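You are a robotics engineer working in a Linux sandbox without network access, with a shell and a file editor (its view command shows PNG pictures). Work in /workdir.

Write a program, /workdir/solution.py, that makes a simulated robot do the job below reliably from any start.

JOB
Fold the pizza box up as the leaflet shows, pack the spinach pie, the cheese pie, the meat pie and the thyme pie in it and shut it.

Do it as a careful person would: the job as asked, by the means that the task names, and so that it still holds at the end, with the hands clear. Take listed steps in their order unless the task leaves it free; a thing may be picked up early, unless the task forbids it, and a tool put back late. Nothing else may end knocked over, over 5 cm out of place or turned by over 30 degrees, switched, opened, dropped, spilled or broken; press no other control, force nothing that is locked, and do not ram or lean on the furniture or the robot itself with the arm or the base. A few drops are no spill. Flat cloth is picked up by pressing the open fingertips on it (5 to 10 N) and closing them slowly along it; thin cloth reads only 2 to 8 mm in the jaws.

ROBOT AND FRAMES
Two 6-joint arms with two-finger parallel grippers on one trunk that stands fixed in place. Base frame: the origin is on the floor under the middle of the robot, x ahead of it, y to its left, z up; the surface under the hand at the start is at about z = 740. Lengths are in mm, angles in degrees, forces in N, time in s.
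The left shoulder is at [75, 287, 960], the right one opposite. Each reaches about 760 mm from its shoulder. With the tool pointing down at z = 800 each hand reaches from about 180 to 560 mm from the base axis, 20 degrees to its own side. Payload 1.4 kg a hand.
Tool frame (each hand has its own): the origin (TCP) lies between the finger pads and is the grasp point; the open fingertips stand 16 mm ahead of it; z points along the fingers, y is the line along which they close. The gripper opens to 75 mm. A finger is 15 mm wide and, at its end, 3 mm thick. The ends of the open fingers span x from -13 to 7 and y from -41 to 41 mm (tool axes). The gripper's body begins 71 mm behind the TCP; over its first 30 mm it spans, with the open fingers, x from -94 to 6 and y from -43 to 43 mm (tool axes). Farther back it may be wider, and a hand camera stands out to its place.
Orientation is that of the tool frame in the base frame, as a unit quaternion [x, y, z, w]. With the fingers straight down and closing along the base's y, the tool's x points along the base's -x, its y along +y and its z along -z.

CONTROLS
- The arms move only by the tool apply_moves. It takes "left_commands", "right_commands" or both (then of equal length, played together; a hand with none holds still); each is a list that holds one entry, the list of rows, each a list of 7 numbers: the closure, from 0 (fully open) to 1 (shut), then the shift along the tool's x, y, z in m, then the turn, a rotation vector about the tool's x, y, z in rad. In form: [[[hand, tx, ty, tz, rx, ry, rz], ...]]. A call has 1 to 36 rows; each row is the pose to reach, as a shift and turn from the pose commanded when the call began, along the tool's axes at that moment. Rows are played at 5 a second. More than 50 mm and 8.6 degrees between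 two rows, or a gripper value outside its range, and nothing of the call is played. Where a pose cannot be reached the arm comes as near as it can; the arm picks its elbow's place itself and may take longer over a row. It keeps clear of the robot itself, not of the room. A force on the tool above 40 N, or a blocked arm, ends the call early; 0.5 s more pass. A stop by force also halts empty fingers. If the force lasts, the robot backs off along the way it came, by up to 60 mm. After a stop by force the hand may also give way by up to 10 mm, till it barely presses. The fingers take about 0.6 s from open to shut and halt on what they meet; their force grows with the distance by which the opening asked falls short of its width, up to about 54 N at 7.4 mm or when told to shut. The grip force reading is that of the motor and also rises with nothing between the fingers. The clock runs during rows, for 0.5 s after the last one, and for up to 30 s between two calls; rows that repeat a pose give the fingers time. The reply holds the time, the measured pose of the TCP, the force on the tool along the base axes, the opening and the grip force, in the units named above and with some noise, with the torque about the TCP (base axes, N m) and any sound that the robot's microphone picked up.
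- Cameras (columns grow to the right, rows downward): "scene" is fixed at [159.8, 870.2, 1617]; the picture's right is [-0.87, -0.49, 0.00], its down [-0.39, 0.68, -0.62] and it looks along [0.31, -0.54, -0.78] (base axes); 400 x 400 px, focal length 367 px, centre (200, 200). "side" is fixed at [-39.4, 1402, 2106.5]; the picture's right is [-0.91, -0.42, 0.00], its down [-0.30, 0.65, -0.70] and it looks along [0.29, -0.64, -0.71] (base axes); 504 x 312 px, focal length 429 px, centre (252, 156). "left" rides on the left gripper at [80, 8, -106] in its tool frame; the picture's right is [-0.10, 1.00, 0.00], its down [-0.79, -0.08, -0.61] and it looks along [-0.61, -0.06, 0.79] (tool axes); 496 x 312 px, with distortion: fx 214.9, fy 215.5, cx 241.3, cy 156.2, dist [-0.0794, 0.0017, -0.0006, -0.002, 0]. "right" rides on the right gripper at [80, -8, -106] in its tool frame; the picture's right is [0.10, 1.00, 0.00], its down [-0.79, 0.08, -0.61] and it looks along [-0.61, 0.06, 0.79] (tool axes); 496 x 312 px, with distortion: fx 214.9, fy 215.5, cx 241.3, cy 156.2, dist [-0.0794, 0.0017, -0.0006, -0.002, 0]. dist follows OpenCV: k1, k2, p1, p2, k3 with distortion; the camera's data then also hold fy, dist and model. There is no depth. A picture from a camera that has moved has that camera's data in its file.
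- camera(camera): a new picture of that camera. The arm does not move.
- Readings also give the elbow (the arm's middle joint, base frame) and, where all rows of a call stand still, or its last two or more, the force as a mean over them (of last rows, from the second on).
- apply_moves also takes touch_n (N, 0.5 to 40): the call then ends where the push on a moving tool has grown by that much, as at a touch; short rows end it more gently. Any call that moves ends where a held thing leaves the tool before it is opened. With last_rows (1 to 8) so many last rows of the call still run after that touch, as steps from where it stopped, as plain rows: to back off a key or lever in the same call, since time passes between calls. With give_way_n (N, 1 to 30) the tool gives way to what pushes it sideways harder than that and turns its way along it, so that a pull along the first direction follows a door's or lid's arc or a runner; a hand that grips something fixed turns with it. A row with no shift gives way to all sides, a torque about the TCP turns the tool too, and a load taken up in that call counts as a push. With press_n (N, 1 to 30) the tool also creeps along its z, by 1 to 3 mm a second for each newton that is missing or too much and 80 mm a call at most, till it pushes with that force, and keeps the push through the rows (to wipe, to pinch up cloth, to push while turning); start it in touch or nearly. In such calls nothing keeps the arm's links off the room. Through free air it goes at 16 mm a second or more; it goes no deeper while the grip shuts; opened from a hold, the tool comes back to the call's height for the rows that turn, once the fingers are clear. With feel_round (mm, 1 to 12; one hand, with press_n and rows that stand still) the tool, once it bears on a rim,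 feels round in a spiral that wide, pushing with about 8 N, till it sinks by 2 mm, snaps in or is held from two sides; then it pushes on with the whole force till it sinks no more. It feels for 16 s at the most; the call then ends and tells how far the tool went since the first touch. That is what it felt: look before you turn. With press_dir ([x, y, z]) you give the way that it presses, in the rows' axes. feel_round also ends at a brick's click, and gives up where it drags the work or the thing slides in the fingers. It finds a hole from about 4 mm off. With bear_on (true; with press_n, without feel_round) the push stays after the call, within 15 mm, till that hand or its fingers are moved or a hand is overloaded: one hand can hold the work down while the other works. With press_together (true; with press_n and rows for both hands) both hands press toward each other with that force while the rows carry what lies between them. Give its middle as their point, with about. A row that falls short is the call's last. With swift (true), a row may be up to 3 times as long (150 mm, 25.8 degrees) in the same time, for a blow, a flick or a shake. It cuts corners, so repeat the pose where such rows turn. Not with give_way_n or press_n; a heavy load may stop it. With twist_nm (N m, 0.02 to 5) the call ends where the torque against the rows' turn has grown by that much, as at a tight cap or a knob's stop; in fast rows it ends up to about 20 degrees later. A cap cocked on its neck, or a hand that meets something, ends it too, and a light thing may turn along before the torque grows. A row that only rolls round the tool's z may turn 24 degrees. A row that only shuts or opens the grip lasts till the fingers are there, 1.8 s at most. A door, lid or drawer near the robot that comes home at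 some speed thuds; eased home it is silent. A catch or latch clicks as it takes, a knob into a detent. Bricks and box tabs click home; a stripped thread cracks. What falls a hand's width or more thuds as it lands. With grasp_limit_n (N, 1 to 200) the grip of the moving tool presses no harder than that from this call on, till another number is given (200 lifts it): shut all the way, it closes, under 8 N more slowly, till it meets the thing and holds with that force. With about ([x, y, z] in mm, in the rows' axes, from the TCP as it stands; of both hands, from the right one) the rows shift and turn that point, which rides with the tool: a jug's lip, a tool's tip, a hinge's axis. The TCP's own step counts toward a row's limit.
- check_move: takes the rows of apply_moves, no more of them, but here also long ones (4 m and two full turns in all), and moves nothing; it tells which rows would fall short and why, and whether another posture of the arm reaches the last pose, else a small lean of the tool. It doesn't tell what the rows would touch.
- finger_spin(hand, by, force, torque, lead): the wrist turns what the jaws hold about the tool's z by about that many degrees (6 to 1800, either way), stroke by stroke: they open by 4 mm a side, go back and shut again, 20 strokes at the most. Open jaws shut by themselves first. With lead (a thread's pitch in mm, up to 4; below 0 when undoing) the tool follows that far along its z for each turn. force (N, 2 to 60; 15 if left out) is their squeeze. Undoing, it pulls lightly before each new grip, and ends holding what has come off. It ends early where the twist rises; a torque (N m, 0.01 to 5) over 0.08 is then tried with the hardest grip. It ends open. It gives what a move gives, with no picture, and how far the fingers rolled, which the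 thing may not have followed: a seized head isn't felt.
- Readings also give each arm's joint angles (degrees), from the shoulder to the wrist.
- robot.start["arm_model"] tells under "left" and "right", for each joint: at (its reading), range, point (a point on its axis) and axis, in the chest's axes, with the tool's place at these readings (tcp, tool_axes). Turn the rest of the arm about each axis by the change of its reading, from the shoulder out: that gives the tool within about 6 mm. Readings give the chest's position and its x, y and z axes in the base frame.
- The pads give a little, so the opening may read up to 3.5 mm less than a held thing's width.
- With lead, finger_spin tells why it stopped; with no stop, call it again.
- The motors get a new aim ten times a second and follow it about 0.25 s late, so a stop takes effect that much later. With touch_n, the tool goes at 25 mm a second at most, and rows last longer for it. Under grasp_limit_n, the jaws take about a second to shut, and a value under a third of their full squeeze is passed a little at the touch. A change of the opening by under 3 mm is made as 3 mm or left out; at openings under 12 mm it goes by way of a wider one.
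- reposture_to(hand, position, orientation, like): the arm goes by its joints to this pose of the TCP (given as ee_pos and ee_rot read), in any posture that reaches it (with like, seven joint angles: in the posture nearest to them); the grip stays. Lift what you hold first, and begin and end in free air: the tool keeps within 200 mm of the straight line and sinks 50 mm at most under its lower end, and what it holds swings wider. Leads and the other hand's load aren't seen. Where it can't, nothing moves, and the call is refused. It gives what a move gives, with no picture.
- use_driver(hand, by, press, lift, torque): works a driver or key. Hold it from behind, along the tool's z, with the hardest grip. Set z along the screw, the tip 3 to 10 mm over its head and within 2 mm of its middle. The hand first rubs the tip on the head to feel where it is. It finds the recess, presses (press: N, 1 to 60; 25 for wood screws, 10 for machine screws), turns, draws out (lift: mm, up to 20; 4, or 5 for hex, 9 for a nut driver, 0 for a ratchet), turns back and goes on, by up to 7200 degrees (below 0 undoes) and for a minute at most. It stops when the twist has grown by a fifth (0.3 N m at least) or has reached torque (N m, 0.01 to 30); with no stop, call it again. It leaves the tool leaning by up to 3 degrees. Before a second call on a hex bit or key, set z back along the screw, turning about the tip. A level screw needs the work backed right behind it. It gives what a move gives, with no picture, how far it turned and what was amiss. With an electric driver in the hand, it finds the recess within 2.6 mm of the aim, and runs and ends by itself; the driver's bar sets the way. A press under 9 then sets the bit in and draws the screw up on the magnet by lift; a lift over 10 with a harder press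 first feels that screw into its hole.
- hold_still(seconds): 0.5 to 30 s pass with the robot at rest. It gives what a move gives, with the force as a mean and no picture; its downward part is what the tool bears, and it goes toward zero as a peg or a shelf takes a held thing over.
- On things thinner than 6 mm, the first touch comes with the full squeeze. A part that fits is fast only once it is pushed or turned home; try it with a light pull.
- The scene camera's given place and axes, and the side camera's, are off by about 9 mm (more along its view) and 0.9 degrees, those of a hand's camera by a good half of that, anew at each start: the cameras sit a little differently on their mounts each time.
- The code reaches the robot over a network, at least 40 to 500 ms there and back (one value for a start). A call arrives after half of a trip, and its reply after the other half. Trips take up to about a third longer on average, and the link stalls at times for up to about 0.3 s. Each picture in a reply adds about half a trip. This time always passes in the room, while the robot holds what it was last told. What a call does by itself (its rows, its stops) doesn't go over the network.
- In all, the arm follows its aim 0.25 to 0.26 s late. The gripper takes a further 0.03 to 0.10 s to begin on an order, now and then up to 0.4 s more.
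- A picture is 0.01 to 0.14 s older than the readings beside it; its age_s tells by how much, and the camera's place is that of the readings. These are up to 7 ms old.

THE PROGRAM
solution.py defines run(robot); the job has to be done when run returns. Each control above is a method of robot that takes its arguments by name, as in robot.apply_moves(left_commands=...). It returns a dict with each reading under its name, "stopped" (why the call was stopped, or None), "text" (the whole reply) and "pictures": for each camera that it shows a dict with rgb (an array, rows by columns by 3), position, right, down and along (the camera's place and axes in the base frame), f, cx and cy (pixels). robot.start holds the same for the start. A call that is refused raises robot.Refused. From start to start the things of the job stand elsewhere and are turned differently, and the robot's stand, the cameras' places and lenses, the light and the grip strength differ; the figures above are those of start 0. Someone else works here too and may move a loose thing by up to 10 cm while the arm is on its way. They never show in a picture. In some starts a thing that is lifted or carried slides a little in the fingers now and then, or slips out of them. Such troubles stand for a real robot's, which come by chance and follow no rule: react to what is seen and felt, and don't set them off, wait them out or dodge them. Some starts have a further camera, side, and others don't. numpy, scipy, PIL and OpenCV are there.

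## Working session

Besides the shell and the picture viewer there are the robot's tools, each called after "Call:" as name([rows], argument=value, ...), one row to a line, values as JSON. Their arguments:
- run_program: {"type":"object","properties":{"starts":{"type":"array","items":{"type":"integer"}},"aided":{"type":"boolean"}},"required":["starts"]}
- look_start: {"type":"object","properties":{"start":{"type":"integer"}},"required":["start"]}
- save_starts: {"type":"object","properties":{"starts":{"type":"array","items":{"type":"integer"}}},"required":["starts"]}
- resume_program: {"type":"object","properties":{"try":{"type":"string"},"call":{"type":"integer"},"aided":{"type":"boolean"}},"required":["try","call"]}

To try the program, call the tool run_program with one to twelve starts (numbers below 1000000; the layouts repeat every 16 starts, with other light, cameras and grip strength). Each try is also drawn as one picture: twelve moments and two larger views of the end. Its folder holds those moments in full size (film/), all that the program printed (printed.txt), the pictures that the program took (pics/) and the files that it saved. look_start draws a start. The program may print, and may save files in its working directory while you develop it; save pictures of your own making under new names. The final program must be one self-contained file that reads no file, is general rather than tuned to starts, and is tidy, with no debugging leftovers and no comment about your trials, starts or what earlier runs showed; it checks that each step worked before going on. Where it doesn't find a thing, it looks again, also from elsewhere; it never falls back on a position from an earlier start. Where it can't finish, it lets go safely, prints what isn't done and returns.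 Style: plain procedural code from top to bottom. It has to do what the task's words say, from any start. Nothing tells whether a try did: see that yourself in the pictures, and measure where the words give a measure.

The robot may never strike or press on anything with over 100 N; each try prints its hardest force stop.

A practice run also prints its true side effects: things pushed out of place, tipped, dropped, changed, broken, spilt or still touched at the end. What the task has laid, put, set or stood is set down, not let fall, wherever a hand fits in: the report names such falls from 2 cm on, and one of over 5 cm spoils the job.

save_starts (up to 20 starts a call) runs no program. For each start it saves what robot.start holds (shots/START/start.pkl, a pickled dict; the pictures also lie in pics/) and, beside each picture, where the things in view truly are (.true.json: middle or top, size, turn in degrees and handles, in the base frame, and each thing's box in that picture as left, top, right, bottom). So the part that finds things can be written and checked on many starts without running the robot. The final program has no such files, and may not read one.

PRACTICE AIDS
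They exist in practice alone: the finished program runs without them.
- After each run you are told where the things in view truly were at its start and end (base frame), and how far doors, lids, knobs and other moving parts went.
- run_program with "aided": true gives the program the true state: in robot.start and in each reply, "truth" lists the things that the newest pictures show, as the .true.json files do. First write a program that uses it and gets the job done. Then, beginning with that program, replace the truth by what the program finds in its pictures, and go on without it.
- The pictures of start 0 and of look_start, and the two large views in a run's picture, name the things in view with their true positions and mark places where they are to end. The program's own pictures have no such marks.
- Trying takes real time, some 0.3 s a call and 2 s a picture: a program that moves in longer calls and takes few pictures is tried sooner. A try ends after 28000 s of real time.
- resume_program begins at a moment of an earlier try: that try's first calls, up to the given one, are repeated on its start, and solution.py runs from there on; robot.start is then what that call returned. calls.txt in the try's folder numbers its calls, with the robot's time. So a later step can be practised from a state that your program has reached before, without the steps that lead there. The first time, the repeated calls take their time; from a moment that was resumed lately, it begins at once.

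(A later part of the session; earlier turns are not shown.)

Call:
run_program(starts=[80,81,83,84,85,87,88,90,91,92,93,95])

```text
start 80: the program ran to its end; ended at 1390 s after 1287 calls; force stops 0; side effects: none; picture: runs/072_start80/film.png
truly, at the start (base frame, mm): pizza box middle [440.0, 317.0, 741.0], turned 1.0 degrees; spinach pie middle [497.0, -156.0, 754.0], turned -17.0 degrees; pizza box inside top [440.0, 318.0, 743.0], turned 1.0 degrees; cheese pie middle [600.0, -104.0, 753.0], turned 155.0 degrees; meat pie middle [568.0, -188.0, 753.0], turned -26.0 degrees; thyme pie middle [527.0, -76.0, 753.0], turned -13.0 degrees; pizza box left front ear middle [319.0, 187.0, 741.0], turned to -0.0 degrees (shut 90.0, open 0.0); pizza box front wall middle [442.0, 188.0, 741.0], turned to -0.0 degrees (shut 90.0, open 0.0); pizza box wall top middle [443.0, 159.0, 741.0], turned to -0.0 degrees (shut 90.0, open 0.0); pizza box inner wall middle [443.0, 129.0, 741.0], turned to 0.0 degrees (shut 90.0, open 0.0); pizza box left side middle [317.0, 315.0, 741.0], turned to 0.0 degrees (shut 90.0, open 0.0); pizza box right front ear middle [565.0, 191.0, 741.0], turned to -0.0 degrees (shut 90.0, open 0.0); red tin middle [510.0, -680.0, 760.0], turned -96.0 degrees; pizza box right side middle [563.0, 319.0, 741.0], turned to 0.0 degrees (shut 90.0, open 0.0); pizza box left back ear middle [315.0, 442.0, 741.0], turned to 0.0 degrees (shut 90.0, open 0.0); pizza box back wall middle [438.0, 445.0, 741.0], turned to -0.0 degrees (shut 90.0, open 0.0)
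truly, at the end (base frame, mm): pizza box middle [386.0, 113.0, 741.0], turned 8.0 degrees; pizza box inside top [386.0, 115.0, 743.0], turned 8.0 degrees; cheese pie middle [341.0, 146.0, 752.0], turned -166.0 degrees; pizza box back wall middle [372.0, 215.0, 768.0], turned to 87.7 degrees (shut 90.0, open 0.0); pizza box right back ear middle [440.0, 220.0, 768.0], turned to 89.5 degrees (shut 90.0, open 0.0); pizza box left back ear middle [306.0, 202.0, 768.0], turned to 89.5 degrees (shut 90.0, open 0.0); pizza box lid middle [385.0, 120.0, 791.0], turned to 94.1 degrees (shut 90.0, open 0.0); pizza box right lid wing middle [476.0, 129.0, 770.0], turned to 90.4 degrees (shut 90.0, open 0.0); pizza box left lid wing middle [294.0, 105.0, 770.0], turned to 88.8 degrees (shut 90.0, open 0.0); pizza box right side middle [482.0, 126.0, 768.0], turned to 89.6 degrees (shut 90.0, open 0.0); pizza box left side middle [290.0, 100.0, 768.0], turned to 89.6 degrees (shut 90.0, open 0.0); small baking tin middle [544.0, -144.0, 746.0], turned -20.0 degrees; red tin middle [510.0, -680.0, 760.0], turned -96.0 degrees; pizza box wall top middle [399.0, 15.0, 794.0], turned to 91.6 degrees (shut 90.0, open 0.0); pizza box lid flap middle [398.0, 24.0, 766.0], turned to 85.7 degrees (shut 90.0, open 0.0); pizza box inner wall middle [398.0, 19.0, 768.0], turned to 87.6 degrees (shut 90.0, open 0.0)
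truly, parts that move: pizza box left front ear turns from 90 (shut) to 0 (open) degrees: -0 at the start, -1.7 to 144.6 on the way, 89.6 at the end; pizza box front wall turns from 90 (shut) to 0 (open) degrees: -0 at the start, -1.1 to 90.5 on the way, 89.5 at the end; pizza box wall top turns from 90 (shut) to 0 (open) degrees: -0 at the start, -0.2 to 95.9 on the way, 91.6 at the end; pizza box inner wall turns from 90 (shut) to 0 (open) degrees: 0 at the start, 0 to 108.8 on the way, 87.6 at the end; pizza box left side turns from 90 (shut) to 0 (open) degrees: 0 at the start, 0 to 119.9 on the way, 89.6 at the end; pizza box right front ear turns from 90 (shut) to 0 (open) degrees: -0 at the start, -35.9 to 145.7 on the way, 89.6 at the end; pizza box right side turns from 90 (shut) to 0 (open) degrees: 0 at the start, 0 to 149.9 on the way, 89.6 at the end; pizza box left back ear turns from 90 (shut) to 0 (open) degrees: 0 at the start, 0 to 145.2 on the way, 89.5 at the end
0 1 2 3 4 5 6 7 8 9 10

start 81: the program ran to its end; ended at 1525 s after 1356 calls; force stops 1, the hardest at 40 N; side effects: none; picture: runs/072_start81/film.png
truly, at the start (base frame, mm): pizza box middle [502.0, 288.0, 741.0], turned 18.0 degrees; spinach pie middle [506.0, -127.0, 754.0], turned 96.0 degrees; pizza box inside top [501.0, 289.0, 743.0], turned 18.0 degrees; cheese pie middle [418.0, -52.0, 753.0], turned -92.0 degrees; meat pie middle [508.0, -49.0, 753.0], turned 87.0 degrees; thyme pie middle [421.0, -130.0, 753.0], turned 100.0 degrees; pizza box left side middle [385.0, 249.0, 741.0], turned to 0.0 degrees (shut 90.0, open 0.0); pizza box left front ear middle [425.0, 128.0, 741.0], turned to -0.0 degrees (shut 90.0, open 0.0); pizza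 box left back ear middle [345.0, 370.0, 741.0], turned to 0.0 degrees (shut 90.0, open 0.0); pizza box front wall middle [542.0, 166.0, 741.0], turned to -0.0 degrees (shut 90.0, open 0.0); pizza box back wall middle [462.0, 409.0, 741.0], turned to -0.0 degrees (shut 90.0, open 0.0); pizza box wall top middle [552.0, 138.0, 741.0], turned to -0.0 degrees (shut 90.0, open 0.0); pizza box inner wall middle [561.0, 110.0, 741.0], turned to 0.0 degrees (shut 90.0, open 0.0); pizza box left lid wing middle [315.0, 494.0, 741.0], turned to 0.0 degrees (shut 90.0, open 0.0); pizza box right side middle [619.0, 326.0, 741.0], turned to 0.0 degrees (shut 90.0, open 0.0); pizza box lid middle [423.0, 526.0, 741.0], turned to 0.0 degrees (shut 90.0, open 0.0)
truly, at the end (base frame, mm): pizza box middle [403.0, 134.0, 741.0], turned 8.0 degrees; spinach pie middle [425.0, 171.0, 753.0], turned 53.0 degrees; pizza box inside top [402.0, 136.0, 743.0], turned 8.0 degrees; cheese pie middle [356.0, 162.0, 752.0], turned -53.0 degrees; meat pie middle [439.0, 99.0, 752.0], turned 54.0 degrees; thyme pie middle [367.0, 89.0, 752.0], turned 153.0 degrees; pizza box back wall middle [388.0, 236.0, 768.0], turned to 87.6 degrees (shut 90.0, open 0.0); pizza box left back ear middle [322.0, 223.0, 768.0], turned to 89.5 degrees (shut 90.0, open 0.0); pizza box right back ear middle [456.0, 241.0, 768.0], turned to 89.5 degrees (shut 90.0, open 0.0); pizza box lid middle [402.0, 142.0, 794.0], turned to 92.8 degrees (shut 90.0, open 0.0); pizza box left lid wing middle [311.0, 125.0, 773.0], turned to 89.9 degrees (shut 90.0, open 0.0); pizza box right lid wing middle [494.0, 151.0, 773.0], turned to 88.4 degrees (shut 90.0, open 0.0); pizza box left side middle [307.0, 121.0, 768.0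], turned to 89.6 degrees (shut 90.0, open 0.0); pizza box right side middle [498.0, 148.0, 768.0], turned to 89.6 degrees (shut 90.0, open 0.0); small baking tin middle [479.0, -90.0, 746.0], turned 92.0 degrees; pizza box wall top middle [416.0, 37.0, 795.0], turned to 87.9 degrees (shut 90.0, open 0.0)
truly, parts that move: pizza box left side turns from 90 (shut) to 0 (open) degrees: 0 at the start, 0 to 119.9 on the way, 89.6 at the end; pizza box left front ear turns from 90 (shut) to 0 (open) degrees: -0 at the start, -1.3 to 145.4 on the way, 89.6 at the end; pizza box left back ear turns from 90 (shut) to 0 (open) degrees: 0 at the start, -0.1 to 145 on the way, 89.5 at the end; pizza box front wall turns from 90 (shut) to 0 (open) degrees: -0 at the start, -2 to 90.5 on the way, 89.5 at the end; pizza box back wall turns from 90 (shut) to 0 (open) degrees: -0 at the start, -1 to 87.7 on the way, 87.6 at the end; pizza box wall top turns from 90 (shut) to 0 (open) degrees: -0 at the start, -0.3 to 96.2 on the way, 87.9 at the end; pizza box inner wall turns from 90 (shut) to 0 (open) degrees: 0 at the start, 0 to 109.6 on the way, 91.3 at the end; pizza box left lid wing turns from 90 (shut) to 0 (open) degrees: 0 at the start, 0 to 157.7 on the way, 89.9 at the end
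0 1 2 F(the far front ear does not stay in) 3 4 5 6 7 8 9 10

start 83: the program ran to its end; ended at 1543 s after 1242 calls; force stops 0; side effects: none; picture: runs/072_start83/film.png
truly, at the start (base frame, mm): pizza box middle [456.0, 164.0, 741.0], turned -1.0 degrees; spinach pie middle [664.0, -340.0, 754.0], turned 28.0 degrees; pizza box inside top [456.0, 166.0, 743.0], turned -1.0 degrees; cheese pie middle [701.0, -231.0, 753.0], turned -160.0 degrees; meat pie middle [738.0, -313.0, 753.0], turned 19.0 degrees; thyme pie middle [630.0, -262.0, 753.0], turned 32.0 degrees; pizza box left front ear middle [332.0, 38.0, 741.0], turned to -0.0 degrees (shut 90.0, open 0.0); pizza box left side middle [333.0, 166.0, 741.0], turned to -0.0 degrees (shut 90.0, open 0.0); pizza box front wall middle [455.0, 36.0, 741.0], turned to -0.0 degrees (shut 90.0, open 0.0); pizza box wall top middle [454.0, 6.0, 741.0], turned to -0.0 degrees (shut 90.0, open 0.0); pizza box inner wall middle [454.0, -23.0, 741.0], turned to 0.0 degrees (shut 90.0, open 0.0); pizza box left back ear middle [335.0, 294.0, 741.0], turned to 0.0 degrees (shut 90.0, open 0.0); pizza box back wall middle [458.0, 293.0, 741.0], turned to -0.0 degrees (shut 90.0, open 0.0); pizza box right front ear middle [578.0, 35.0, 741.0], turned to -0.0 degrees (shut 90.0, open 0.0); pizza box right side middle [579.0, 163.0, 741.0], turned to 0.0 degrees (shut 90.0, open 0.0); pizza box right back ear middle [581.0, 290.0, 741.0], turned to 0.0 degrees (shut 90.0, open 0.0)
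truly, at the end (base frame, mm): pizza box middle [391.0, 130.0, 741.0], turned -1.0 degrees; spinach pie middle [422.0, 164.0, 753.0], turned 49.0 degrees; pizza box inside top [391.0, 132.0, 743.0], turned -1.0 degrees; cheese pie middle [350.0, 165.0, 752.0], turned -72.0 degrees; meat pie middle [422.0, 91.0, 752.0], turned 60.0 degrees; thyme pie middle [351.0, 91.0, 752.0], turned 74.0 degrees; pizza box left back ear middle [325.0, 229.0, 768.0], turned to 89.5 degrees (shut 90.0, open 0.0); pizza box back wall middle [392.0, 232.0, 768.0], turned to 87.7 degrees (shut 90.0, open 0.0); pizza box right back ear middle [459.0, 227.0, 768.0], turned to 89.5 degrees (shut 90.0, open 0.0); pizza box lid middle [391.0, 137.0, 792.0], turned to 93.7 degrees (shut 90.0, open 0.0); pizza box left lid wing middle [298.0, 135.0, 771.0], turned to 89.3 degrees (shut 90.0, open 0.0); pizza box left side middle [294.0, 131.0, 768.0], turned to 89.6 degrees (shut 90.0, open 0.0); pizza box right lid wing middle [483.0, 133.0, 771.0], turned to 88.7 degrees (shut 90.0, open 0.0); pizza box right side middle [487.0, 128.0, 768.0], turned to 89.6 degrees (shut 90.0, open 0.0); small baking tin middle [674.0, -297.0, 746.0], turned 23.0 degrees; pizza box wall top middle [389.0, 31.0, 794.0], turned to 92.7 degrees (shut 90.0, open 0.0)
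truly, parts that move: pizza box left front ear turns from 90 (shut) to 0 (open) degrees: -0 at the start, -1.2 to 145 on the way, 89.6 at the end; pizza box left side turns from 90 (shut) to 0 (open) degrees: -0 at the start, -0 to 121.5 on the way, 89.6 at the end; pizza box front wall turns from 90 (shut) to 0 (open) degrees: -0 at the start, -1.5 to 90.5 on the way, 89.5 at the end; pizza box wall top turns from 90 (shut) to 0 (open) degrees: -0 at the start, -0.2 to 93.4 on the way, 92.7 at the end; pizza box inner wall turns from 90 (shut) to 0 (open) degrees: 0 at the start, 0 to 111.2 on the way, 86.5 at the end; pizza box left back ear turns from 90 (shut) to 0 (open) degrees: 0 at the start, 0 to 145.3 on the way, 89.5 at the end; pizza box back wall turns from 90 (shut) to 0 (open) degrees: -0 at the start, -1.2 to 87.7 on the way, 87.7 at the end; pizza box right front ear turns from 90 (shut) to 0 (open) degrees: -0 at the start, -35.2 to 145.6 on the way, 89.6 at the end
0 1 2 3 4 5 6 7 8 9 10

start 84: the program ran to its end; ended at 1467 s after 1155 calls; force stops 0; side effects: pie thyme broken; picture: runs/072_start84/film.png
truly, at the start (base frame, mm): pizza box middle [386.0, 135.0, 741.0], turned 20.0 degrees; spinach pie middle [414.0, -330.0, 754.0], turned 28.0 degrees; pizza box inside top [385.0, 137.0, 743.0], turned 20.0 degrees; cheese pie middle [451.0, -221.0, 753.0], turned -160.0 degrees; meat pie middle [487.0, -303.0, 753.0], turned 19.0 degrees; thyme pie middle [380.0, -252.0, 753.0], turned 32.0 degrees; pizza box left side middle [271.0, 92.0, 741.0], turned to 0.0 degrees (shut 90.0, open 0.0); pizza box left front ear middle [315.0, -27.0, 741.0], turned to -0.0 degrees (shut 90.0, open 0.0); pizza box front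 wall middle [431.0, 15.0, 741.0], turned to -0.0 degrees (shut 90.0, open 0.0); pizza box wall top middle [441.0, -13.0, 741.0], turned to -0.0 degrees (shut 90.0, open 0.0); pizza box inner wall middle [451.0, -41.0, 741.0], turned to 0.0 degrees (shut 90.0, open 0.0); pizza box left back ear middle [226.0, 212.0, 741.0], turned to 0.0 degrees (shut 90.0, open 0.0); pizza box back wall middle [341.0, 255.0, 741.0], turned to -0.0 degrees (shut 90.0, open 0.0); pizza box right side middle [502.0, 178.0, 741.0], turned to 0.0 degrees (shut 90.0, open 0.0); pizza box right front ear middle [546.0, 58.0, 741.0], turned to -0.0 degrees (shut 90.0, open 0.0); red tin middle [410.0, -780.0, 760.0], turned -96.0 degrees
truly, at the end (base frame, mm): pizza box middle [389.0, 130.0, 741.0], turned 7.0 degrees; spinach pie middle [415.0, 165.0, 753.0], turned 53.0 degrees; pizza box inside top [388.0, 131.0, 743.0], turned 7.0 degrees; cheese pie middle [344.0, 158.0, 752.0], turned -125.0 degrees; meat pie middle [425.0, 96.0, 752.0], turned 51.0 degrees; thyme pie middle [354.0, 87.0, 752.0], turned 85.0 degrees; small baking tin middle [434.0, -278.0, 746.0], turned 24.0 degrees; pizza box back wall middle [375.0, 232.0, 768.0], turned to 87.7 degrees (shut 90.0, open 0.0); pizza box left back ear middle [309.0, 219.0, 768.0], turned to 89.5 degrees (shut 90.0, open 0.0); pizza box right back ear middle [443.0, 236.0, 768.0], turned to 89.5 degrees (shut 90.0, open 0.0); pizza box lid middle [388.0, 137.0, 791.0], turned to 94.1 degrees (shut 90.0, open 0.0); pizza box left lid wing middle [297.0, 122.0, 770.0], turned to 89.8 degrees (shut 90.0, open 0.0); pizza box right lid wing middle [479.0, 146.0, 770.0], turned to 90.5 degrees (shut 90.0, open 0.0); pizza box left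 side middle [293.0, 117.0, 768.0], turned to 89.7 degrees (shut 90.0, open 0.0); pizza box right side middle [484.0, 142.0, 768.0], turned to 89.7 degrees (shut 90.0, open 0.0); pizza box wall top middle [401.0, 32.0, 794.0], turned to 94.1 degrees (shut 90.0, open 0.0)
truly, parts that move: pizza box left side turns from 90 (shut) to 0 (open) degrees: 0 at the start, 0 to 140.9 on the way, 89.7 at the end; pizza box left front ear turns from 90 (shut) to 0 (open) degrees: -0 at the start, -10.2 to 145.5 on the way, 89.6 at the end; pizza box front wall turns from 90 (shut) to 0 (open) degrees: -0 at the start, -0.4 to 90.5 on the way, 89.5 at the end; pizza box wall top turns from 90 (shut) to 0 (open) degrees: -0 at the start, -0.3 to 97.1 on the way, 94.1 at the end; pizza box inner wall turns from 90 (shut) to 0 (open) degrees: 0 at the start, 0 to 109.8 on the way, 85.1 at the end; pizza box left back ear turns from 90 (shut) to 0 (open) degrees: 0 at the start, -10.4 to 144.6 on the way, 89.5 at the end; pizza box back wall turns from 90 (shut) to 0 (open) degrees: -0 at the start, -0.6 to 87.7 on the way, 87.7 at the end; pizza box right side turns from 90 (shut) to 0 (open) degrees: 0 at the start, 0 to 149.9 on the way, 89.7 at the end
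0 1 2 3 4 5 6 7 8 9 10

start 85: the program ran to its end; ended at 970 s after 721 calls; force stops 0; side effects: none; picture: runs/072_start85/film.png
truly, at the start (base frame, mm): pizza box middle [290.0, 152.0, 741.0], turned 6.0 degrees; spinach pie middle [331.0, -185.0, 754.0], turned -139.0 degrees; pizza box inside top [290.0, 154.0, 743.0], turned 6.0 degrees; cheese pie middle [319.0, -300.0, 753.0], turned 33.0 degrees; meat pie middle [265.0, -228.0, 753.0], turned -148.0 degrees; thyme pie middle [382.0, -253.0, 753.0], turned -135.0 degrees; pizza box front wall middle [303.0, 25.0, 741.0], turned to -0.0 degrees (shut 90.0, open 0.0); pizza box wall top middle [306.0, -5.0, 741.0], turned to -0.0 degrees (shut 90.0, open 0.0); pizza box inner wall middle [309.0, -34.0, 741.0], turned to 0.0 degrees (shut 90.0, open 0.0); small baking tin middle [323.0, -241.0, 746.0], turned -143.0 degrees; pizza box left front ear middle [181.0, 13.0, 741.0], turned to -0.0 degrees (shut 90.0, open 0.0); pizza box left side middle [168.0, 140.0, 741.0], turned to 0.0 degrees (shut 90.0, open 0.0); pizza box right front ear middle [426.0, 38.0, 741.0], turned to -0.0 degrees (shut 90.0, open 0.0); pizza box right side middle [413.0, 165.0, 741.0], turned to 0.0 degrees (shut 90.0, open 0.0); pizza box back wall middle [278.0, 280.0, 741.0], turned to -0.0 degrees (shut 90.0, open 0.0); pizza box left back ear middle [155.0, 267.0, 741.0], turned to 0.0 degrees (shut 90.0, open 0.0)
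truly, at the end (base frame, mm): pizza box middle [357.0, 205.0, 742.0], turned 6.0 degrees; spinach pie middle [331.0, -185.0, 754.0], turned -139.0 degrees; pizza box inside top [357.0, 207.0, 743.0], turned 6.0 degrees; cheese pie middle [319.0, -300.0, 753.0], turned 33.0 degrees; meat pie middle [265.0, -228.0, 753.0], turned -148.0 degrees; thyme pie middle [382.0, -253.0, 753.0], turned -135.0 degrees; pizza box left back ear middle [277.0, 298.0, 771.0], turned to 85.6 degrees (shut 90.0, open 0.0); pizza box lid middle [331.0, 455.0, 741.0], turned to 0.0 degrees (shut 90.0, open 0.0); pizza box back wall middle [344.0, 333.0, 741.0], turned to 0.0 degrees (shut 90.0, open 0.0); pizza box right back ear middle [463.0, 344.0, 754.0], turned to 0.1 degrees (shut 90.0, open 0.0); pizza box right lid wing middle [443.0, 470.0, 742.0], turned to 1.0 degrees (shut 90.0, open 0.0); pizza box left lid wing middle [218.0, 447.0, 742.0], turned to 0.6 degrees (shut 90.0, open 0.0); small baking tin middle [323.0, -241.0, 746.0], turned -143.0 degrees; pizza box lid flap middle [319.0, 573.0, 742.0], turned to 0.0 degrees (shut 90.0, open 0.0); pizza box left side middle [258.0, 195.0, 768.0], turned to 84.0 degrees (shut 90.0, open 0.0); pizza box right side middle [476.0, 217.0, 754.0], turned to 28.1 degrees (shut 90.0, open 0.0)
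truly, parts that move: pizza box front wall turns from 90 (shut) to 0 (open) degrees: -0 at the start, -0.1 to 0.5 on the way, -0 at the end; pizza box wall top turns from 90 (shut) to 0 (open) degrees: -0 at the start, -0.4 to -0 on the way, -0.1 at the end; pizza box inner wall turns from 90 (shut) to 0 (open) degrees: 0 at the start, 0 to 0.5 on the way, 0 at the end; pizza box left front ear turns from 90 (shut) to 0 (open) degrees: -0 at the start, -11.1 to 0.5 on the way, -1 at the end; pizza box left side turns from 90 (shut) to 0 (open) degrees: 0 at the start, 0 to 141.3 on the way, 84 at the end; pizza box right front ear turns from 90 (shut) to 0 (open) degrees: -0 at the start, -2.6 to 0.7 on the way, 0.1 at the end; pizza box right side turns from 90 (shut) to 0 (open) degrees: 0 at the start, 0 to 135.9 on the way, 28.1 at the end; pizza box back wall turns from 90 (shut) to 0 (open) degrees: -0 at the start, -0.9 to 0.3 on the way, 0 at the end
0 1 F(left hand would fall short: row 1 (row 1) F(left hand would fall short: row 1, 2, 3,) 2 F(the far back ear does not stay in) F(the far back ear does not stay in) F(the far back ear does not stay in) F(the far back ear does not stay in) 9

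start 87: the program ran to its end; ended at 1499 s after 1218 calls; force stops 0; side effects: none; picture: runs/072_start87/film.png
truly, at the start (base frame, mm): pizza box middle [378.0, 158.0, 741.0], turned -20.0 degrees; spinach pie middle [419.0, -172.0, 754.0], turned -114.0 degrees; pizza box inside top [378.0, 160.0, 743.0], turned -20.0 degrees; cheese pie middle [457.0, -281.0, 753.0], turned 58.0 degrees; meat pie middle [377.0, -238.0, 753.0], turned -123.0 degrees; thyme pie middle [494.0, -212.0, 753.0], turned -110.0 degrees; small baking tin middle [436.0, -225.0, 746.0], turned -118.0 degrees; pizza box left front ear middle [219.0, 79.0, 741.0], turned to -0.0 degrees (shut 90.0, open 0.0); pizza box front wall middle [335.0, 37.0, 741.0], turned to -0.0 degrees (shut 90.0, open 0.0); pizza box wall top middle [325.0, 9.0, 741.0], turned to -0.0 degrees (shut 90.0, open 0.0); pizza box left side middle [262.0, 199.0, 741.0], turned to 0.0 degrees (shut 90.0, open 0.0); pizza box inner wall middle [315.0, -19.0, 741.0], turned to 0.0 degrees (shut 90.0, open 0.0); pizza box right front ear middle [451.0, -4.0, 741.0], turned to -0.0 degrees (shut 90.0, open 0.0); pizza box left back ear middle [305.0, 319.0, 741.0], turned to 0.0 degrees (shut 90.0, open 0.0); pizza box right side middle [494.0, 117.0, 741.0], turned to 0.0 degrees (shut 90.0, open 0.0); pizza box back wall middle [421.0, 279.0, 741.0], turned to -0.0 degrees (shut 90.0, open 0.0)
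truly, at the end (base frame, mm): pizza box middle [395.0, 118.0, 741.0], turned 6.0 degrees; spinach pie middle [423.0, 154.0, 753.0], turned -129.0 degrees; pizza box inside top [395.0, 120.0, 743.0], turned 6.0 degrees; cheese pie middle [356.0, 153.0, 752.0], turned 92.0 degrees; meat pie middle [432.0, 85.0, 752.0], turned -129.0 degrees; thyme pie middle [359.0, 77.0, 752.0], turned -75.0 degrees; pizza box back wall middle [384.0, 221.0, 768.0], turned to 87.7 degrees (shut 90.0, open 0.0); pizza box left back ear middle [318.0, 209.0, 768.0], turned to 89.5 degrees (shut 90.0, open 0.0); small baking tin middle [434.0, -229.0, 746.0], turned -118.0 degrees; pizza box right back ear middle [452.0, 224.0, 768.0], turned to 89.5 degrees (shut 90.0, open 0.0); pizza box lid middle [395.0, 126.0, 791.0], turned to 94.1 degrees (shut 90.0, open 0.0); pizza box left lid wing middle [303.0, 113.0, 770.0], turned to 89.4 degrees (shut 90.0, open 0.0); pizza box right lid wing middle [487.0, 132.0, 770.0], turned to 88.1 degrees (shut 90.0, open 0.0); pizza box left side middle [299.0, 108.0, 768.0], turned to 89.6 degrees (shut 90.0, open 0.0); pizza box right side middle [492.0, 129.0, 768.0], turned to 89.6 degrees (shut 90.0, open 0.0); pizza box wall top middle [406.0, 21.0, 794.0], turned to 92.9 degrees (shut 90.0, open 0.0)
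truly, parts that move: pizza box left front ear turns from 90 (shut) to 0 (open) degrees: -0 at the start, -2.6 to 145.4 on the way, 89.6 at the end; pizza box front wall turns from 90 (shut) to 0 (open) degrees: -0 at the start, -0.7 to 90.6 on the way, 89.5 at the end; pizza box wall top turns from 90 (shut) to 0 (open) degrees: -0 at the start, -0.3 to 96.1 on the way, 92.9 at the end; pizza box left side turns from 90 (shut) to 0 (open) degrees: 0 at the start, 0 to 135.1 on the way, 89.6 at the end; pizza box inner wall turns from 90 (shut) to 0 (open) degrees: 0 at the start, 0 to 109.8 on the way, 86.3 at the end; pizza box right front ear turns from 90 (shut) to 0 (open) degrees: -0 at the start, -8.7 to 145.5 on the way, 89.6 at the end; pizza box left back ear turns from 90 (shut) to 0 (open) degrees: 0 at the start, -1.1 to 144.9 on the way, 89.5 at the end; pizza box right side turns from 90 (shut) to 0 (open) degrees: 0 at the start, 0 to 140.2 on the way, 89.6 at the end
0 1 2 3 4 5 6 7 8 9 10

start 88: the program ran to its end; ended at 1812 s after 1383 calls; force stops 0; side effects: pie thyme broken; picture: runs/072_start88/film.png
truly, at the start (base frame, mm): pizza box middle [335.0, 235.0, 741.0], turned 23.0 degrees; spinach pie middle [466.0, -114.0, 754.0], turned 140.0 degrees; pizza box inside top [335.0, 236.0, 743.0], turned 23.0 degrees; cheese pie middle [351.0, -122.0, 753.0], turned -48.0 degrees; meat pie middle [413.0, -57.0, 753.0], turned 131.0 degrees; thyme pie middle [407.0, -176.0, 753.0], turned 144.0 degrees; small baking tin middle [410.0, -116.0, 746.0], turned 136.0 degrees; pizza box left front ear middle [272.0, 69.0, 741.0], turned to -0.0 degrees (shut 90.0, open 0.0); pizza box front wall middle [385.0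, 116.0, 741.0], turned to -0.0 degrees (shut 90.0, open 0.0); pizza box wall top middle [397.0, 89.0, 741.0], turned to -0.0 degrees (shut 90.0, open 0.0); pizza box left side middle [222.0, 187.0, 741.0], turned to 0.0 degrees (shut 90.0, open 0.0); pizza box inner wall middle [408.0, 62.0, 741.0], turned to -0.0 degrees (shut 90.0, open 0.0); pizza box right front ear middle [498.0, 165.0, 741.0], turned to -0.0 degrees (shut 90.0, open 0.0); pizza box right side middle [449.0, 283.0, 741.0], turned to 0.0 degrees (shut 90.0, open 0.0); pizza box left back ear middle [172.0, 304.0, 741.0], turned to 0.0 degrees (shut 90.0, open 0.0); pizza box back wall middle [285.0, 353.0, 741.0], turned to -0.0 degrees (shut 90.0, open 0.0)
truly, at the end (base frame, mm): pizza box middle [382.0, 144.0, 741.0], turned 8.0 degrees; spinach pie middle [408.0, 174.0, 753.0], turned 173.0 degrees; pizza box inside top [381.0, 146.0, 743.0], turned 8.0 degrees; cheese pie middle [336.0, 172.0, 752.0], turned 4.0 degrees; meat pie middle [418.0, 111.0, 752.0], turned -129.0 degrees; thyme pie middle [346.0, 100.0, 752.0], turned -163.0 degrees; pizza box back wall middle [367.0, 246.0, 768.0], turned to 87.5 degrees (shut 90.0, open 0.0); pizza box right back ear middle [434.0, 251.0, 768.0], turned to 89.5 degrees (shut 90.0, open 0.0); pizza box left back ear middle [301.0, 232.0, 768.0], turned to 89.5 degrees (shut 90.0, open 0.0); pizza box lid middle [381.0, 151.0, 796.0], turned to 91.3 degrees (shut 90.0, open 0.0); pizza box right lid wing middle [473.0, 160.0, 776.0], turned to 88.1 degrees (shut 90.0, open 0.0); pizza box left lid wing middle [290.0, 134.0, 776.0], turned to 89.1 degrees (shut 90.0, open 0.0); pizza box right side middle [477.0, 158.0, 768.0], turned to 89.6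 degrees (shut 90.0, open 0.0); pizza box left side middle [286.0, 130.0, 768.0], turned to 89.6 degrees (shut 90.0, open 0.0); small baking tin middle [412.0, -114.0, 746.0], turned 135.0 degrees; box leaflet middle [647.0, 257.0, 873.0], turned -98.0 degrees
truly, parts that move: pizza box left front ear turns from 90 (shut) to 0 (open) degrees: -0 at the start, -6.9 to 144.9 on the way, 89.6 at the end; pizza box front wall turns from 90 (shut) to 0 (open) degrees: -0 at the start, -1.1 to 90.5 on the way, 89.5 at the end; pizza box wall top turns from 90 (shut) to 0 (open) degrees: -0 at the start, -0.3 to 97.5 on the way, 93 at the end; pizza box left side turns from 90 (shut) to 0 (open) degrees: 0 at the start, 0 to 139.4 on the way, 89.6 at the end; pizza box inner wall turns from 90 (shut) to 0 (open) degrees: -0 at the start, -0 to 110 on the way, 86.2 at the end; pizza box right front ear turns from 90 (shut) to 0 (open) degrees: -0 at the start, -18 to 145.5 on the way, 89.6 at the end; pizza box right side turns from 90 (shut) to 0 (open) degrees: 0 at the start, 0 to 145.2 on the way, 89.6 at the end; pizza box left back ear turns from 90 (shut) to 0 (open) degrees: 0 at the start, -7.2 to 144.7 on the way, 89.5 at the end
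0 1 2 3 4 5 6 7 8 9 10

start 90: the program ran to its end; ended at 1713 s after 1219 calls; force stops 0; side effects: none; picture: runs/072_start90/film.png
truly, at the start (base frame, mm): pizza box middle [417.0, 198.0, 741.0], turned 7.0 degrees; spinach pie middle [574.0, -129.0, 754.0], turned -25.0 degrees; pizza box inside top [416.0, 199.0, 743.0], turned 7.0 degrees; cheese pie middle [683.0, -93.0, 753.0], turned 147.0 degrees; meat pie middle [640.0, -171.0, 753.0], turned -34.0 degrees; thyme pie middle [615.0, -55.0, 753.0], turned -21.0 degrees; pizza box left side middle [294.0, 183.0, 741.0], turned to 0.0 degrees (shut 90.0, open 0.0); pizza box left front ear middle [310.0, 56.0, 741.0], turned to -0.0 degrees (shut 90.0, open 0.0); pizza box left back ear middle [279.0, 309.0, 741.0], turned to 0.0 degrees (shut 90.0, open 0.0); pizza box front wall middle [432.0, 70.0, 741.0], turned to -0.0 degrees (shut 90.0, open 0.0); pizza box wall top middle [436.0, 41.0, 741.0], turned to -0.0 degrees (shut 90.0, open 0.0); pizza box back wall middle [401.0, 325.0, 741.0], turned to -0.0 degrees (shut 90.0, open 0.0); pizza box inner wall middle [439.0, 12.0, 741.0], turned to 0.0 degrees (shut 90.0, open 0.0); red tin middle [460.0, -680.0, 760.0], turned -96.0 degrees; pizza box right side middle [539.0, 213.0, 741.0], turned to 0.0 degrees (shut 90.0, open 0.0); pizza box left lid wing middle [273.0, 437.0, 741.0], turned to 0.0 degrees (shut 90.0, open 0.0)
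truly, at the end (base frame, mm): pizza box middle [387.0, 118.0, 741.0], turned 6.0 degrees; spinach pie middle [417.0, 161.0, 753.0], turned 50.0 degrees; pizza box inside top [387.0, 120.0, 743.0], turned 6.0 degrees; cheese pie middle [346.0, 153.0, 752.0], turned -176.0 degrees; meat pie middle [422.0, 88.0, 752.0], turned 46.0 degrees; thyme pie middle [351.0, 77.0, 752.0], turned 17.0 degrees; pizza box back wall middle [377.0, 220.0, 768.0], turned to 87.7 degrees (shut 90.0, open 0.0); pizza box left back ear middle [310.0, 209.0, 768.0], turned to 89.5 degrees (shut 90.0, open 0.0); pizza box right back ear middle [444.0, 223.0, 768.0], turned to 89.5 degrees (shut 90.0, open 0.0); pizza box lid middle [386.0, 125.0, 792.0], turned to 93.5 degrees (shut 90.0, open 0.0); pizza box left lid wing middle [295.0, 112.0, 771.0], turned to 89.7 degrees (shut 90.0, open 0.0); pizza box right lid wing middle [478.0, 132.0, 771.0], turned to 91.1 degrees (shut 90.0, open 0.0); pizza box left side middle [291.0, 108.0, 768.0], turned to 89.7 degrees (shut 90.0, open 0.0); pizza box right side middle [483.0, 128.0, 768.0], turned to 89.7 degrees (shut 90.0, open 0.0); red tin middle [460.0, -680.0, 760.0], turned -96.0 degrees; box leaflet middle [717.0, 249.0, 873.0], turned -92.0 degrees
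truly, parts that move: pizza box left side turns from 90 (shut) to 0 (open) degrees: 0 at the start, 0 to 139.5 on the way, 89.7 at the end; pizza box left front ear turns from 90 (shut) to 0 (open) degrees: -0 at the start, -7.1 to 145 on the way, 89.6 at the end; pizza box left back ear turns from 90 (shut) to 0 (open) degrees: 0 at the start, -7.4 to 145.1 on the way, 89.5 at the end; pizza box front wall turns from 90 (shut) to 0 (open) degrees: -0 at the start, -0.3 to 90.5 on the way, 89.5 at the end; pizza box wall top turns from 90 (shut) to 0 (open) degrees: -0 at the start, -0.3 to 96.8 on the way, 93.9 at the end; pizza box back wall turns from 90 (shut) to 0 (open) degrees: -0 at the start, -1.1 to 87.7 on the way, 87.7 at the end; pizza box inner wall turns from 90 (shut) to 0 (open) degrees: 0 at the start, 0 to 109.8 on the way, 85.3 at the end; pizza box right side turns from 90 (shut) to 0 (open) degrees: 0 at the start, 0 to 150.2 on the way, 89.7 at the end
0 1 2 3 4 5 6 7 8 9 10

start 91: the program ran to its end; ended at 1824 s after 1356 calls; force stops 0; side effects: pie spinach broken; pie thyme broken; picture: runs/072_start91/film.png
truly, at the start (base frame, mm): pizza box middle [491.0, 208.0, 741.0], turned 3.0 degrees; spinach pie middle [533.0, -212.0, 754.0], turned 84.0 degrees; pizza box inside top [491.0, 210.0, 743.0], turned 3.0 degrees; cheese pie middle [462.0, -120.0, 753.0], turned -104.0 degrees; meat pie middle [551.0, -135.0, 753.0], turned 75.0 degrees; thyme pie middle [449.0, -197.0, 753.0], turned 88.0 degrees; pizza box left front ear middle [376.0, 73.0, 741.0], turned to -0.0 degrees (shut 90.0, open 0.0); pizza box left side middle [368.0, 201.0, 741.0], turned to 0.0 degrees (shut 90.0, open 0.0); pizza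 box front wall middle [499.0, 80.0, 741.0], turned to -0.0 degrees (shut 90.0, open 0.0); pizza box wall top middle [501.0, 50.0, 741.0], turned to -0.0 degrees (shut 90.0, open 0.0); pizza box inner wall middle [502.0, 21.0, 741.0], turned to 0.0 degrees (shut 90.0, open 0.0); pizza box left back ear middle [361.0, 328.0, 741.0], turned to 0.0 degrees (shut 90.0, open 0.0); red tin middle [460.0, -730.0, 760.0], turned -96.0 degrees; pizza box back wall middle [484.0, 336.0, 741.0], turned to -0.0 degrees (shut 90.0, open 0.0); pizza box right front ear middle [622.0, 88.0, 741.0], turned to -0.0 degrees (shut 90.0, open 0.0); pizza box right side middle [614.0, 215.0, 741.0], turned to 0.0 degrees (shut 90.0, open 0.0)
truly, at the end (base frame, mm): pizza box middle [404.0, 128.0, 741.0], turned 6.0 degrees; spinach pie middle [430.0, 165.0, 753.0], turned 52.0 degrees; pizza box inside top [404.0, 130.0, 743.0], turned 6.0 degrees; cheese pie middle [358.0, 159.0, 752.0], turned -98.0 degrees; meat pie middle [438.0, 95.0, 752.0], turned 57.0 degrees; thyme pie middle [367.0, 87.0, 752.0], turned 139.0 degrees; pizza box back wall middle [393.0, 230.0, 768.0], turned to 87.7 degrees (shut 90.0, open 0.0); pizza box left back ear middle [326.0, 218.0, 768.0], turned to 89.5 degrees (shut 90.0, open 0.0); pizza box right back ear middle [460.0, 233.0, 768.0], turned to 89.5 degrees (shut 90.0, open 0.0); pizza box lid middle [403.0, 135.0, 792.0], turned to 93.7 degrees (shut 90.0, open 0.0); small baking tin middle [507.0, -170.0, 746.0], turned 80.0 degrees; pizza box left lid wing middle [312.0, 122.0, 771.0], turned to 89.6 degrees (shut 90.0, open 0.0); pizza box left side middle [308.0, 117.0, 768.0], turned to 89.7 degrees (shut 90.0, open 0.0); pizza box right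 lid wing middle [495.0, 142.0, 771.0], turned to 91.2 degrees (shut 90.0, open 0.0); pizza box right side middle [500.0, 139.0, 768.0], turned to 89.8 degrees (shut 90.0, open 0.0); pizza box wall top middle [415.0, 30.0, 794.0], turned to 94.5 degrees (shut 90.0, open 0.0)
truly, parts that move: pizza box left front ear turns from 90 (shut) to 0 (open) degrees: -0 at the start, -5.9 to 145.3 on the way, 89.6 at the end; pizza box left side turns from 90 (shut) to 0 (open) degrees: 0 at the start, 0 to 138.5 on the way, 89.7 at the end; pizza box front wall turns from 90 (shut) to 0 (open) degrees: -0 at the start, -0.2 to 90.5 on the way, 89.5 at the end; pizza box wall top turns from 90 (shut) to 0 (open) degrees: -0 at the start, -0.3 to 96.7 on the way, 94.5 at the end; pizza box inner wall turns from 90 (shut) to 0 (open) degrees: 0 at the start, 0 to 109 on the way, 84.7 at the end; pizza box left back ear turns from 90 (shut) to 0 (open) degrees: 0 at the start, -6 to 144.8 on the way, 89.5 at the end; pizza box back wall turns from 90 (shut) to 0 (open) degrees: -0 at the start, -0.6 to 87.7 on the way, 87.7 at the end; pizza box right front ear turns from 90 (shut) to 0 (open) degrees: -0 at the start, -39.3 to 145.5 on the way, 89.6 at the end
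0 1 2 3 4 5 6 7 8 9 10

start 92: the program ran to its end; ended at 1237 s after 1098 calls; force stops 0; side effects: none; picture: runs/072_start92/film.png
truly, at the start (base frame, mm): pizza box middle [424.0, 150.0, 741.0], turned 8.0 degrees; spinach pie middle [377.0, -192.0, 754.0], turned -163.0 degrees; pizza box inside top [423.0, 152.0, 743.0], turned 8.0 degrees; cheese pie middle [320.0, -292.0, 753.0], turned 9.0 degrees; meat pie middle [300.0, -205.0, 753.0], turned -172.0 degrees; thyme pie middle [396.0, -275.0, 753.0], turned -159.0 degrees; pizza box left front ear middle [320.0, 7.0, 741.0], turned to -0.0 degrees (shut 90.0, open 0.0); pizza box left side middle [302.0, 133.0, 741.0], turned to 0.0 degrees (shut 90.0, open 0.0); pizza box front wall middle [442.0, 23.0, 741.0], turned to -0.0 degrees (shut 90.0, open 0.0); small baking tin middle [348.0, -240.0, 746.0], turned -167.0 degrees; pizza box wall top middle [446.0, -6.0, 741.0], turned to -0.0 degrees (shut 90.0, open 0.0); pizza box inner wall middle [450.0, -35.0, 741.0], turned to 0.0 degrees (shut 90.0, open 0.0); pizza box left back ear middle [284.0, 259.0, 741.0], turned to 0.0 degrees (shut 90.0, open 0.0); pizza box back wall middle [406.0, 277.0, 741.0], turned to -0.0 degrees (shut 90.0, open 0.0); pizza box right front ear middle [563.0, 41.0, 741.0], turned to -0.0 degrees (shut 90.0, open 0.0); pizza box right side middle [546.0, 168.0, 741.0], turned to 0.0 degrees (shut 90.0, open 0.0)
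truly, at the end (base frame, mm): pizza box middle [382.0, 118.0, 741.0], turned 6.0 degrees; spinach pie middle [408.0, 153.0, 753.0], turned -134.0 degrees; pizza box inside top [382.0, 120.0, 743.0], turned 6.0 degrees; cheese pie middle [338.0, 147.0, 752.0], turned 60.0 degrees; meat pie middle [415.0, 83.0, 752.0], turned -129.0 degrees; thyme pie middle [344.0, 75.0, 752.0], turned -108.0 degrees; small baking tin middle [348.0, -240.0, 746.0], turned -167.0 degrees; pizza box back wall middle [371.0, 220.0, 768.0], turned to 87.7 degrees (shut 90.0, open 0.0); pizza box left back ear middle [304.0, 209.0, 768.0], turned to 89.5 degrees (shut 90.0, open 0.0); pizza box right back ear middle [438.0, 223.0, 768.0], turned to 89.5 degrees (shut 90.0, open 0.0); pizza box lid middle [381.0, 125.0, 791.0], turned to 94.2 degrees (shut 90.0, open 0.0); pizza box left lid wing middle [290.0, 113.0, 770.0], turned to 89.4 degrees (shut 90.0, open 0.0); pizza box right lid wing middle [473.0, 132.0, 770.0], turned to 90.6 degrees (shut 90.0, open 0.0); pizza box left side middle [286.0, 108.0, 768.0], turned to 89.7 degrees (shut 90.0, open 0.0); pizza box right side middle [478.0, 129.0, 768.0], turned to 89.7 degrees (shut 90.0, open 0.0); box leaflet middle [702.0, 257.0, 873.0], turned -82.0 degrees
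truly, parts that move: pizza box left front ear turns from 90 (shut) to 0 (open) degrees: -0 at the start, -5.8 to 145 on the way, 89.6 at the end; pizza box left side turns from 90 (shut) to 0 (open) degrees: 0 at the start, 0 to 138.5 on the way, 89.7 at the end; pizza box front wall turns from 90 (shut) to 0 (open) degrees: -0 at the start, -0.2 to 90.5 on the way, 89.5 at the end; pizza box wall top turns from 90 (shut) to 0 (open) degrees: -0 at the start, -0.3 to 96.9 on the way, 94 at the end; pizza box inner wall turns from 90 (shut) to 0 (open) degrees: 0 at the start, 0 to 110.7 on the way, 85.2 at the end; pizza box left back ear turns from 90 (shut) to 0 (open) degrees: 0 at the start, -6 to 145.2 on the way, 89.5 at the end; pizza box back wall turns from 90 (shut) to 0 (open) degrees: -0 at the start, -1.5 to 87.7 on the way, 87.7 at the end; pizza box right front ear turns from 90 (shut) to 0 (open) degrees: -0 at the start, -14.8 to 145.6 on the way, 89.6 at the end
0 1 2 3 4 5 6 7 8 9 10

start 93: the program ran to its end; ended at 1441 s after 1247 calls; force stops 0; side effects: pie thyme broken; picture: runs/072_start93/film.png
truly, at the start (base frame, mm): pizza box middle [506.0, 153.0, 741.0], turned 3.0 degrees; spinach pie middle [376.0, -278.0, 754.0], turned -66.0 degrees; pizza box inside top [506.0, 155.0, 743.0], turned 3.0 degrees; cheese pie middle [482.0, -323.0, 753.0], turned 106.0 degrees; meat pie middle [398.0, -353.0, 753.0], turned -75.0 degrees; thyme pie middle [456.0, -249.0, 753.0], turned -62.0 degrees; pizza box left front ear middle [391.0, 19.0, 741.0], turned to -0.0 degrees (shut 90.0, open 0.0); small baking tin middle [427.0, -301.0, 746.0], turned -70.0 degrees; pizza box left side middle [383.0, 146.0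, 741.0], turned to 0.0 degrees (shut 90.0, open 0.0); pizza box front wall middle [513.0, 25.0, 741.0], turned to -0.0 degrees (shut 90.0, open 0.0); pizza box wall top middle [515.0, -5.0, 741.0], turned to -0.0 degrees (shut 90.0, open 0.0); pizza box left back ear middle [376.0, 273.0, 741.0], turned to 0.0 degrees (shut 90.0, open 0.0); pizza box inner wall middle [517.0, -34.0, 741.0], turned to 0.0 degrees (shut 90.0, open 0.0); pizza box back wall middle [498.0, 281.0, 741.0], turned to -0.0 degrees (shut 90.0, open 0.0); pizza box right front ear middle [636.0, 33.0, 741.0], turned to -0.0 degrees (shut 90.0, open 0.0); pizza box right side middle [629.0, 160.0, 741.0], turned to 0.0 degrees (shut 90.0, open 0.0)
truly, at the end (base frame, mm): pizza box middle [395.0, 121.0, 741.0], turned 9.0 degrees; spinach pie middle [418.0, 159.0, 753.0], turned 54.0 degrees; pizza box inside top [395.0, 123.0, 743.0], turned 9.0 degrees; cheese pie middle [349.0, 148.0, 752.0], turned 159.0 degrees; meat pie middle [431.0, 89.0, 752.0], turned -37.0 degrees; thyme pie middle [362.0, 77.0, 752.0], turned 20.0 degrees; small baking tin middle [427.0, -302.0, 746.0], turned -70.0 degrees; pizza box back wall middle [380.0, 223.0, 768.0], turned to 87.7 degrees (shut 90.0, open 0.0); pizza box right back ear middle [447.0, 228.0, 768.0], turned to 89.5 degrees (shut 90.0, open 0.0); pizza box left back ear middle [314.0, 209.0, 768.0], turned to 89.5 degrees (shut 90.0, open 0.0); pizza box lid middle [394.0, 128.0, 792.0], turned to 93.7 degrees (shut 90.0, open 0.0); pizza box right lid wing middle [486.0, 139.0, 771.0], turned to 88.6 degrees (shut 90.0, open 0.0); pizza box right side middle [491.0, 135.0, 768.0], turned to 89.6 degrees (shut 90.0, open 0.0); pizza box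 left lid wing middle [304.0, 111.0, 771.0], turned to 89.5 degrees (shut 90.0, open 0.0); pizza box left side middle [300.0, 107.0, 768.0], turned to 89.6 degrees (shut 90.0, open 0.0); pizza box wall top middle [410.0, 24.0, 794.0], turned to 93.7 degrees (shut 90.0, open 0.0)
truly, parts that move: pizza box left front ear turns from 90 (shut) to 0 (open) degrees: -0 at the start, -1.2 to 145.5 on the way, 89.6 at the end; pizza box left side turns from 90 (shut) to 0 (open) degrees: 0 at the start, 0 to 116.2 on the way, 89.6 at the end; pizza box front wall turns from 90 (shut) to 0 (open) degrees: -0 at the start, -1.2 to 90.5 on the way, 89.5 at the end; pizza box wall top turns from 90 (shut) to 0 (open) degrees: -0 at the start, -0.3 to 96.6 on the way, 93.7 at the end; pizza box left back ear turns from 90 (shut) to 0 (open) degrees: 0 at the start, -1.1 to 144.1 on the way, 89.5 at the end; pizza box inner wall turns from 90 (shut) to 0 (open) degrees: 0 at the start, 0 to 110.2 on the way, 85.5 at the end; pizza box back wall turns from 90 (shut) to 0 (open) degrees: -0 at the start, -1.5 to 87.7 on the way, 87.7 at the end; pizza box right front ear turns from 90 (shut) to 0 (open) degrees: -0 at the start, -34.8 to 145.2 on the way, 89.6 at the end
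0 1 2 3 4 5 6 7 8 9 10

start 95: the program ran to its end; ended at 1779 s after 1496 calls; force stops 0; side effects: none; picture: runs/072_start95/film.png
truly, at the start (base frame, mm): pizza box middle [445.0, 303.0, 741.0], turned 9.0 degrees; spinach pie middle [423.0, -107.0, 754.0], turned -16.0 degrees; pizza box inside top [444.0, 304.0, 743.0], turned 9.0 degrees; cheese pie middle [525.0, -54.0, 753.0], turned 156.0 degrees; meat pie middle [495.0, -139.0, 753.0], turned -25.0 degrees; thyme pie middle [452.0, -28.0, 753.0], turned -12.0 degrees; pizza box left front ear middle [344.0, 157.0, 741.0], turned to -0.0 degrees (shut 90.0, open 0.0); pizza box left side middle [323.0, 283.0, 741.0], turned to 0.0 degrees (shut 90.0, open 0.0); pizza box front wall middle [465.0, 176.0, 741.0], turned to -0.0 degrees (shut 90.0, open 0.0); pizza box wall top middle [470.0, 146.0, 741.0], turned to -0.0 degrees (shut 90.0, open 0.0); pizza box inner wall middle [475.0, 117.0, 741.0], turned to 0.0 degrees (shut 90.0, open 0.0); pizza box left back ear middle [303.0, 409.0, 741.0], turned to 0.0 degrees (shut 90.0, open 0.0); pizza box back wall middle [424.0, 429.0, 741.0], turned to -0.0 degrees (shut 90.0, open 0.0); pizza box right front ear middle [587.0, 196.0, 741.0], turned to -0.0 degrees (shut 90.0, open 0.0); pizza box right side middle [566.0, 322.0, 741.0], turned to 0.0 degrees (shut 90.0, open 0.0); pizza box right back ear middle [546.0, 448.0, 741.0], turned to 0.0 degrees (shut 90.0, open 0.0)
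truly, at the end (base frame, mm): pizza box middle [378.0, 170.0, 741.0], turned 7.0 degrees; spinach pie middle [402.0, 213.0, 753.0], turned 57.0 degrees; pizza box inside top [378.0, 172.0, 743.0], turned 7.0 degrees; pizza box back wall middle [364.0, 272.0, 768.0], turned to 87.7 degrees (shut 90.0, open 0.0); pizza box left back ear middle [298.0, 259.0, 768.0], turned to 89.5 degrees (shut 90.0, open 0.0); pizza box right back ear middle [432.0, 276.0, 768.0], turned to 89.5 degrees (shut 90.0, open 0.0); pizza box lid middle [377.0, 177.0, 792.0], turned to 93.7 degrees (shut 90.0, open 0.0); pizza box left lid wing middle [286.0, 162.0, 771.0], turned to 89.4 degrees (shut 90.0, open 0.0); pizza box right lid wing middle [469.0, 186.0, 771.0], turned to 88.1 degrees (shut 90.0, open 0.0); pizza box left side middle [282.0, 157.0, 768.0], turned to 89.7 degrees (shut 90.0, open 0.0); pizza box right side middle [474.0, 182.0, 768.0], turned to 89.7 degrees (shut 90.0, open 0.0); small baking tin middle [478.0, -82.0, 746.0], turned -20.0 degrees; pizza box wall top middle [391.0, 72.0, 794.0], turned to 94.2 degrees (shut 90.0, open 0.0); pizza box lid flap middle [389.0, 80.0, 768.0], turned to 86.1 degrees (shut 90.0, open 0.0); pizza box inner wall middle [390.0, 76.0, 768.0], turned to 85.0 degrees (shut 90.0, open 0.0); pizza box front wall middle [391.0, 69.0, 768.0], turned to 89.5 degrees (shut 90.0, open 0.0)
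truly, parts that move: pizza box left front ear turns from 90 (shut) to 0 (open) degrees: -0 at the start, -4.1 to 145.8 on the way, 89.6 at the end; pizza box left side turns from 90 (shut) to 0 (open) degrees: 0 at the start, 0 to 137.3 on the way, 89.7 at the end; pizza box front wall turns from 90 (shut) to 0 (open) degrees: -0 at the start, -0.4 to 90.5 on the way, 89.5 at the end; pizza box wall top turns from 90 (shut) to 0 (open) degrees: -0 at the start, -0.3 to 96.4 on the way, 94.2 at the end; pizza box inner wall turns from 90 (shut) to 0 (open) degrees: 0 at the start, -0.1 to 107.8 on the way, 85 at the end; pizza box left back ear turns from 90 (shut) to 0 (open) degrees: 0 at the start, -4.2 to 145.1 on the way, 89.5 at the end; pizza box back wall turns from 90 (shut) to 0 (open) degrees: -0 at the start, -1.2 to 87.7 on the way, 87.7 at the end; pizza box right front ear turns from 90 (shut) to 0 (open) degrees: -0 at the start, -41.4 to 145.3 on the way, 89.6 at the end
0 1 2 3 4 5 6 7 8 9 10
```

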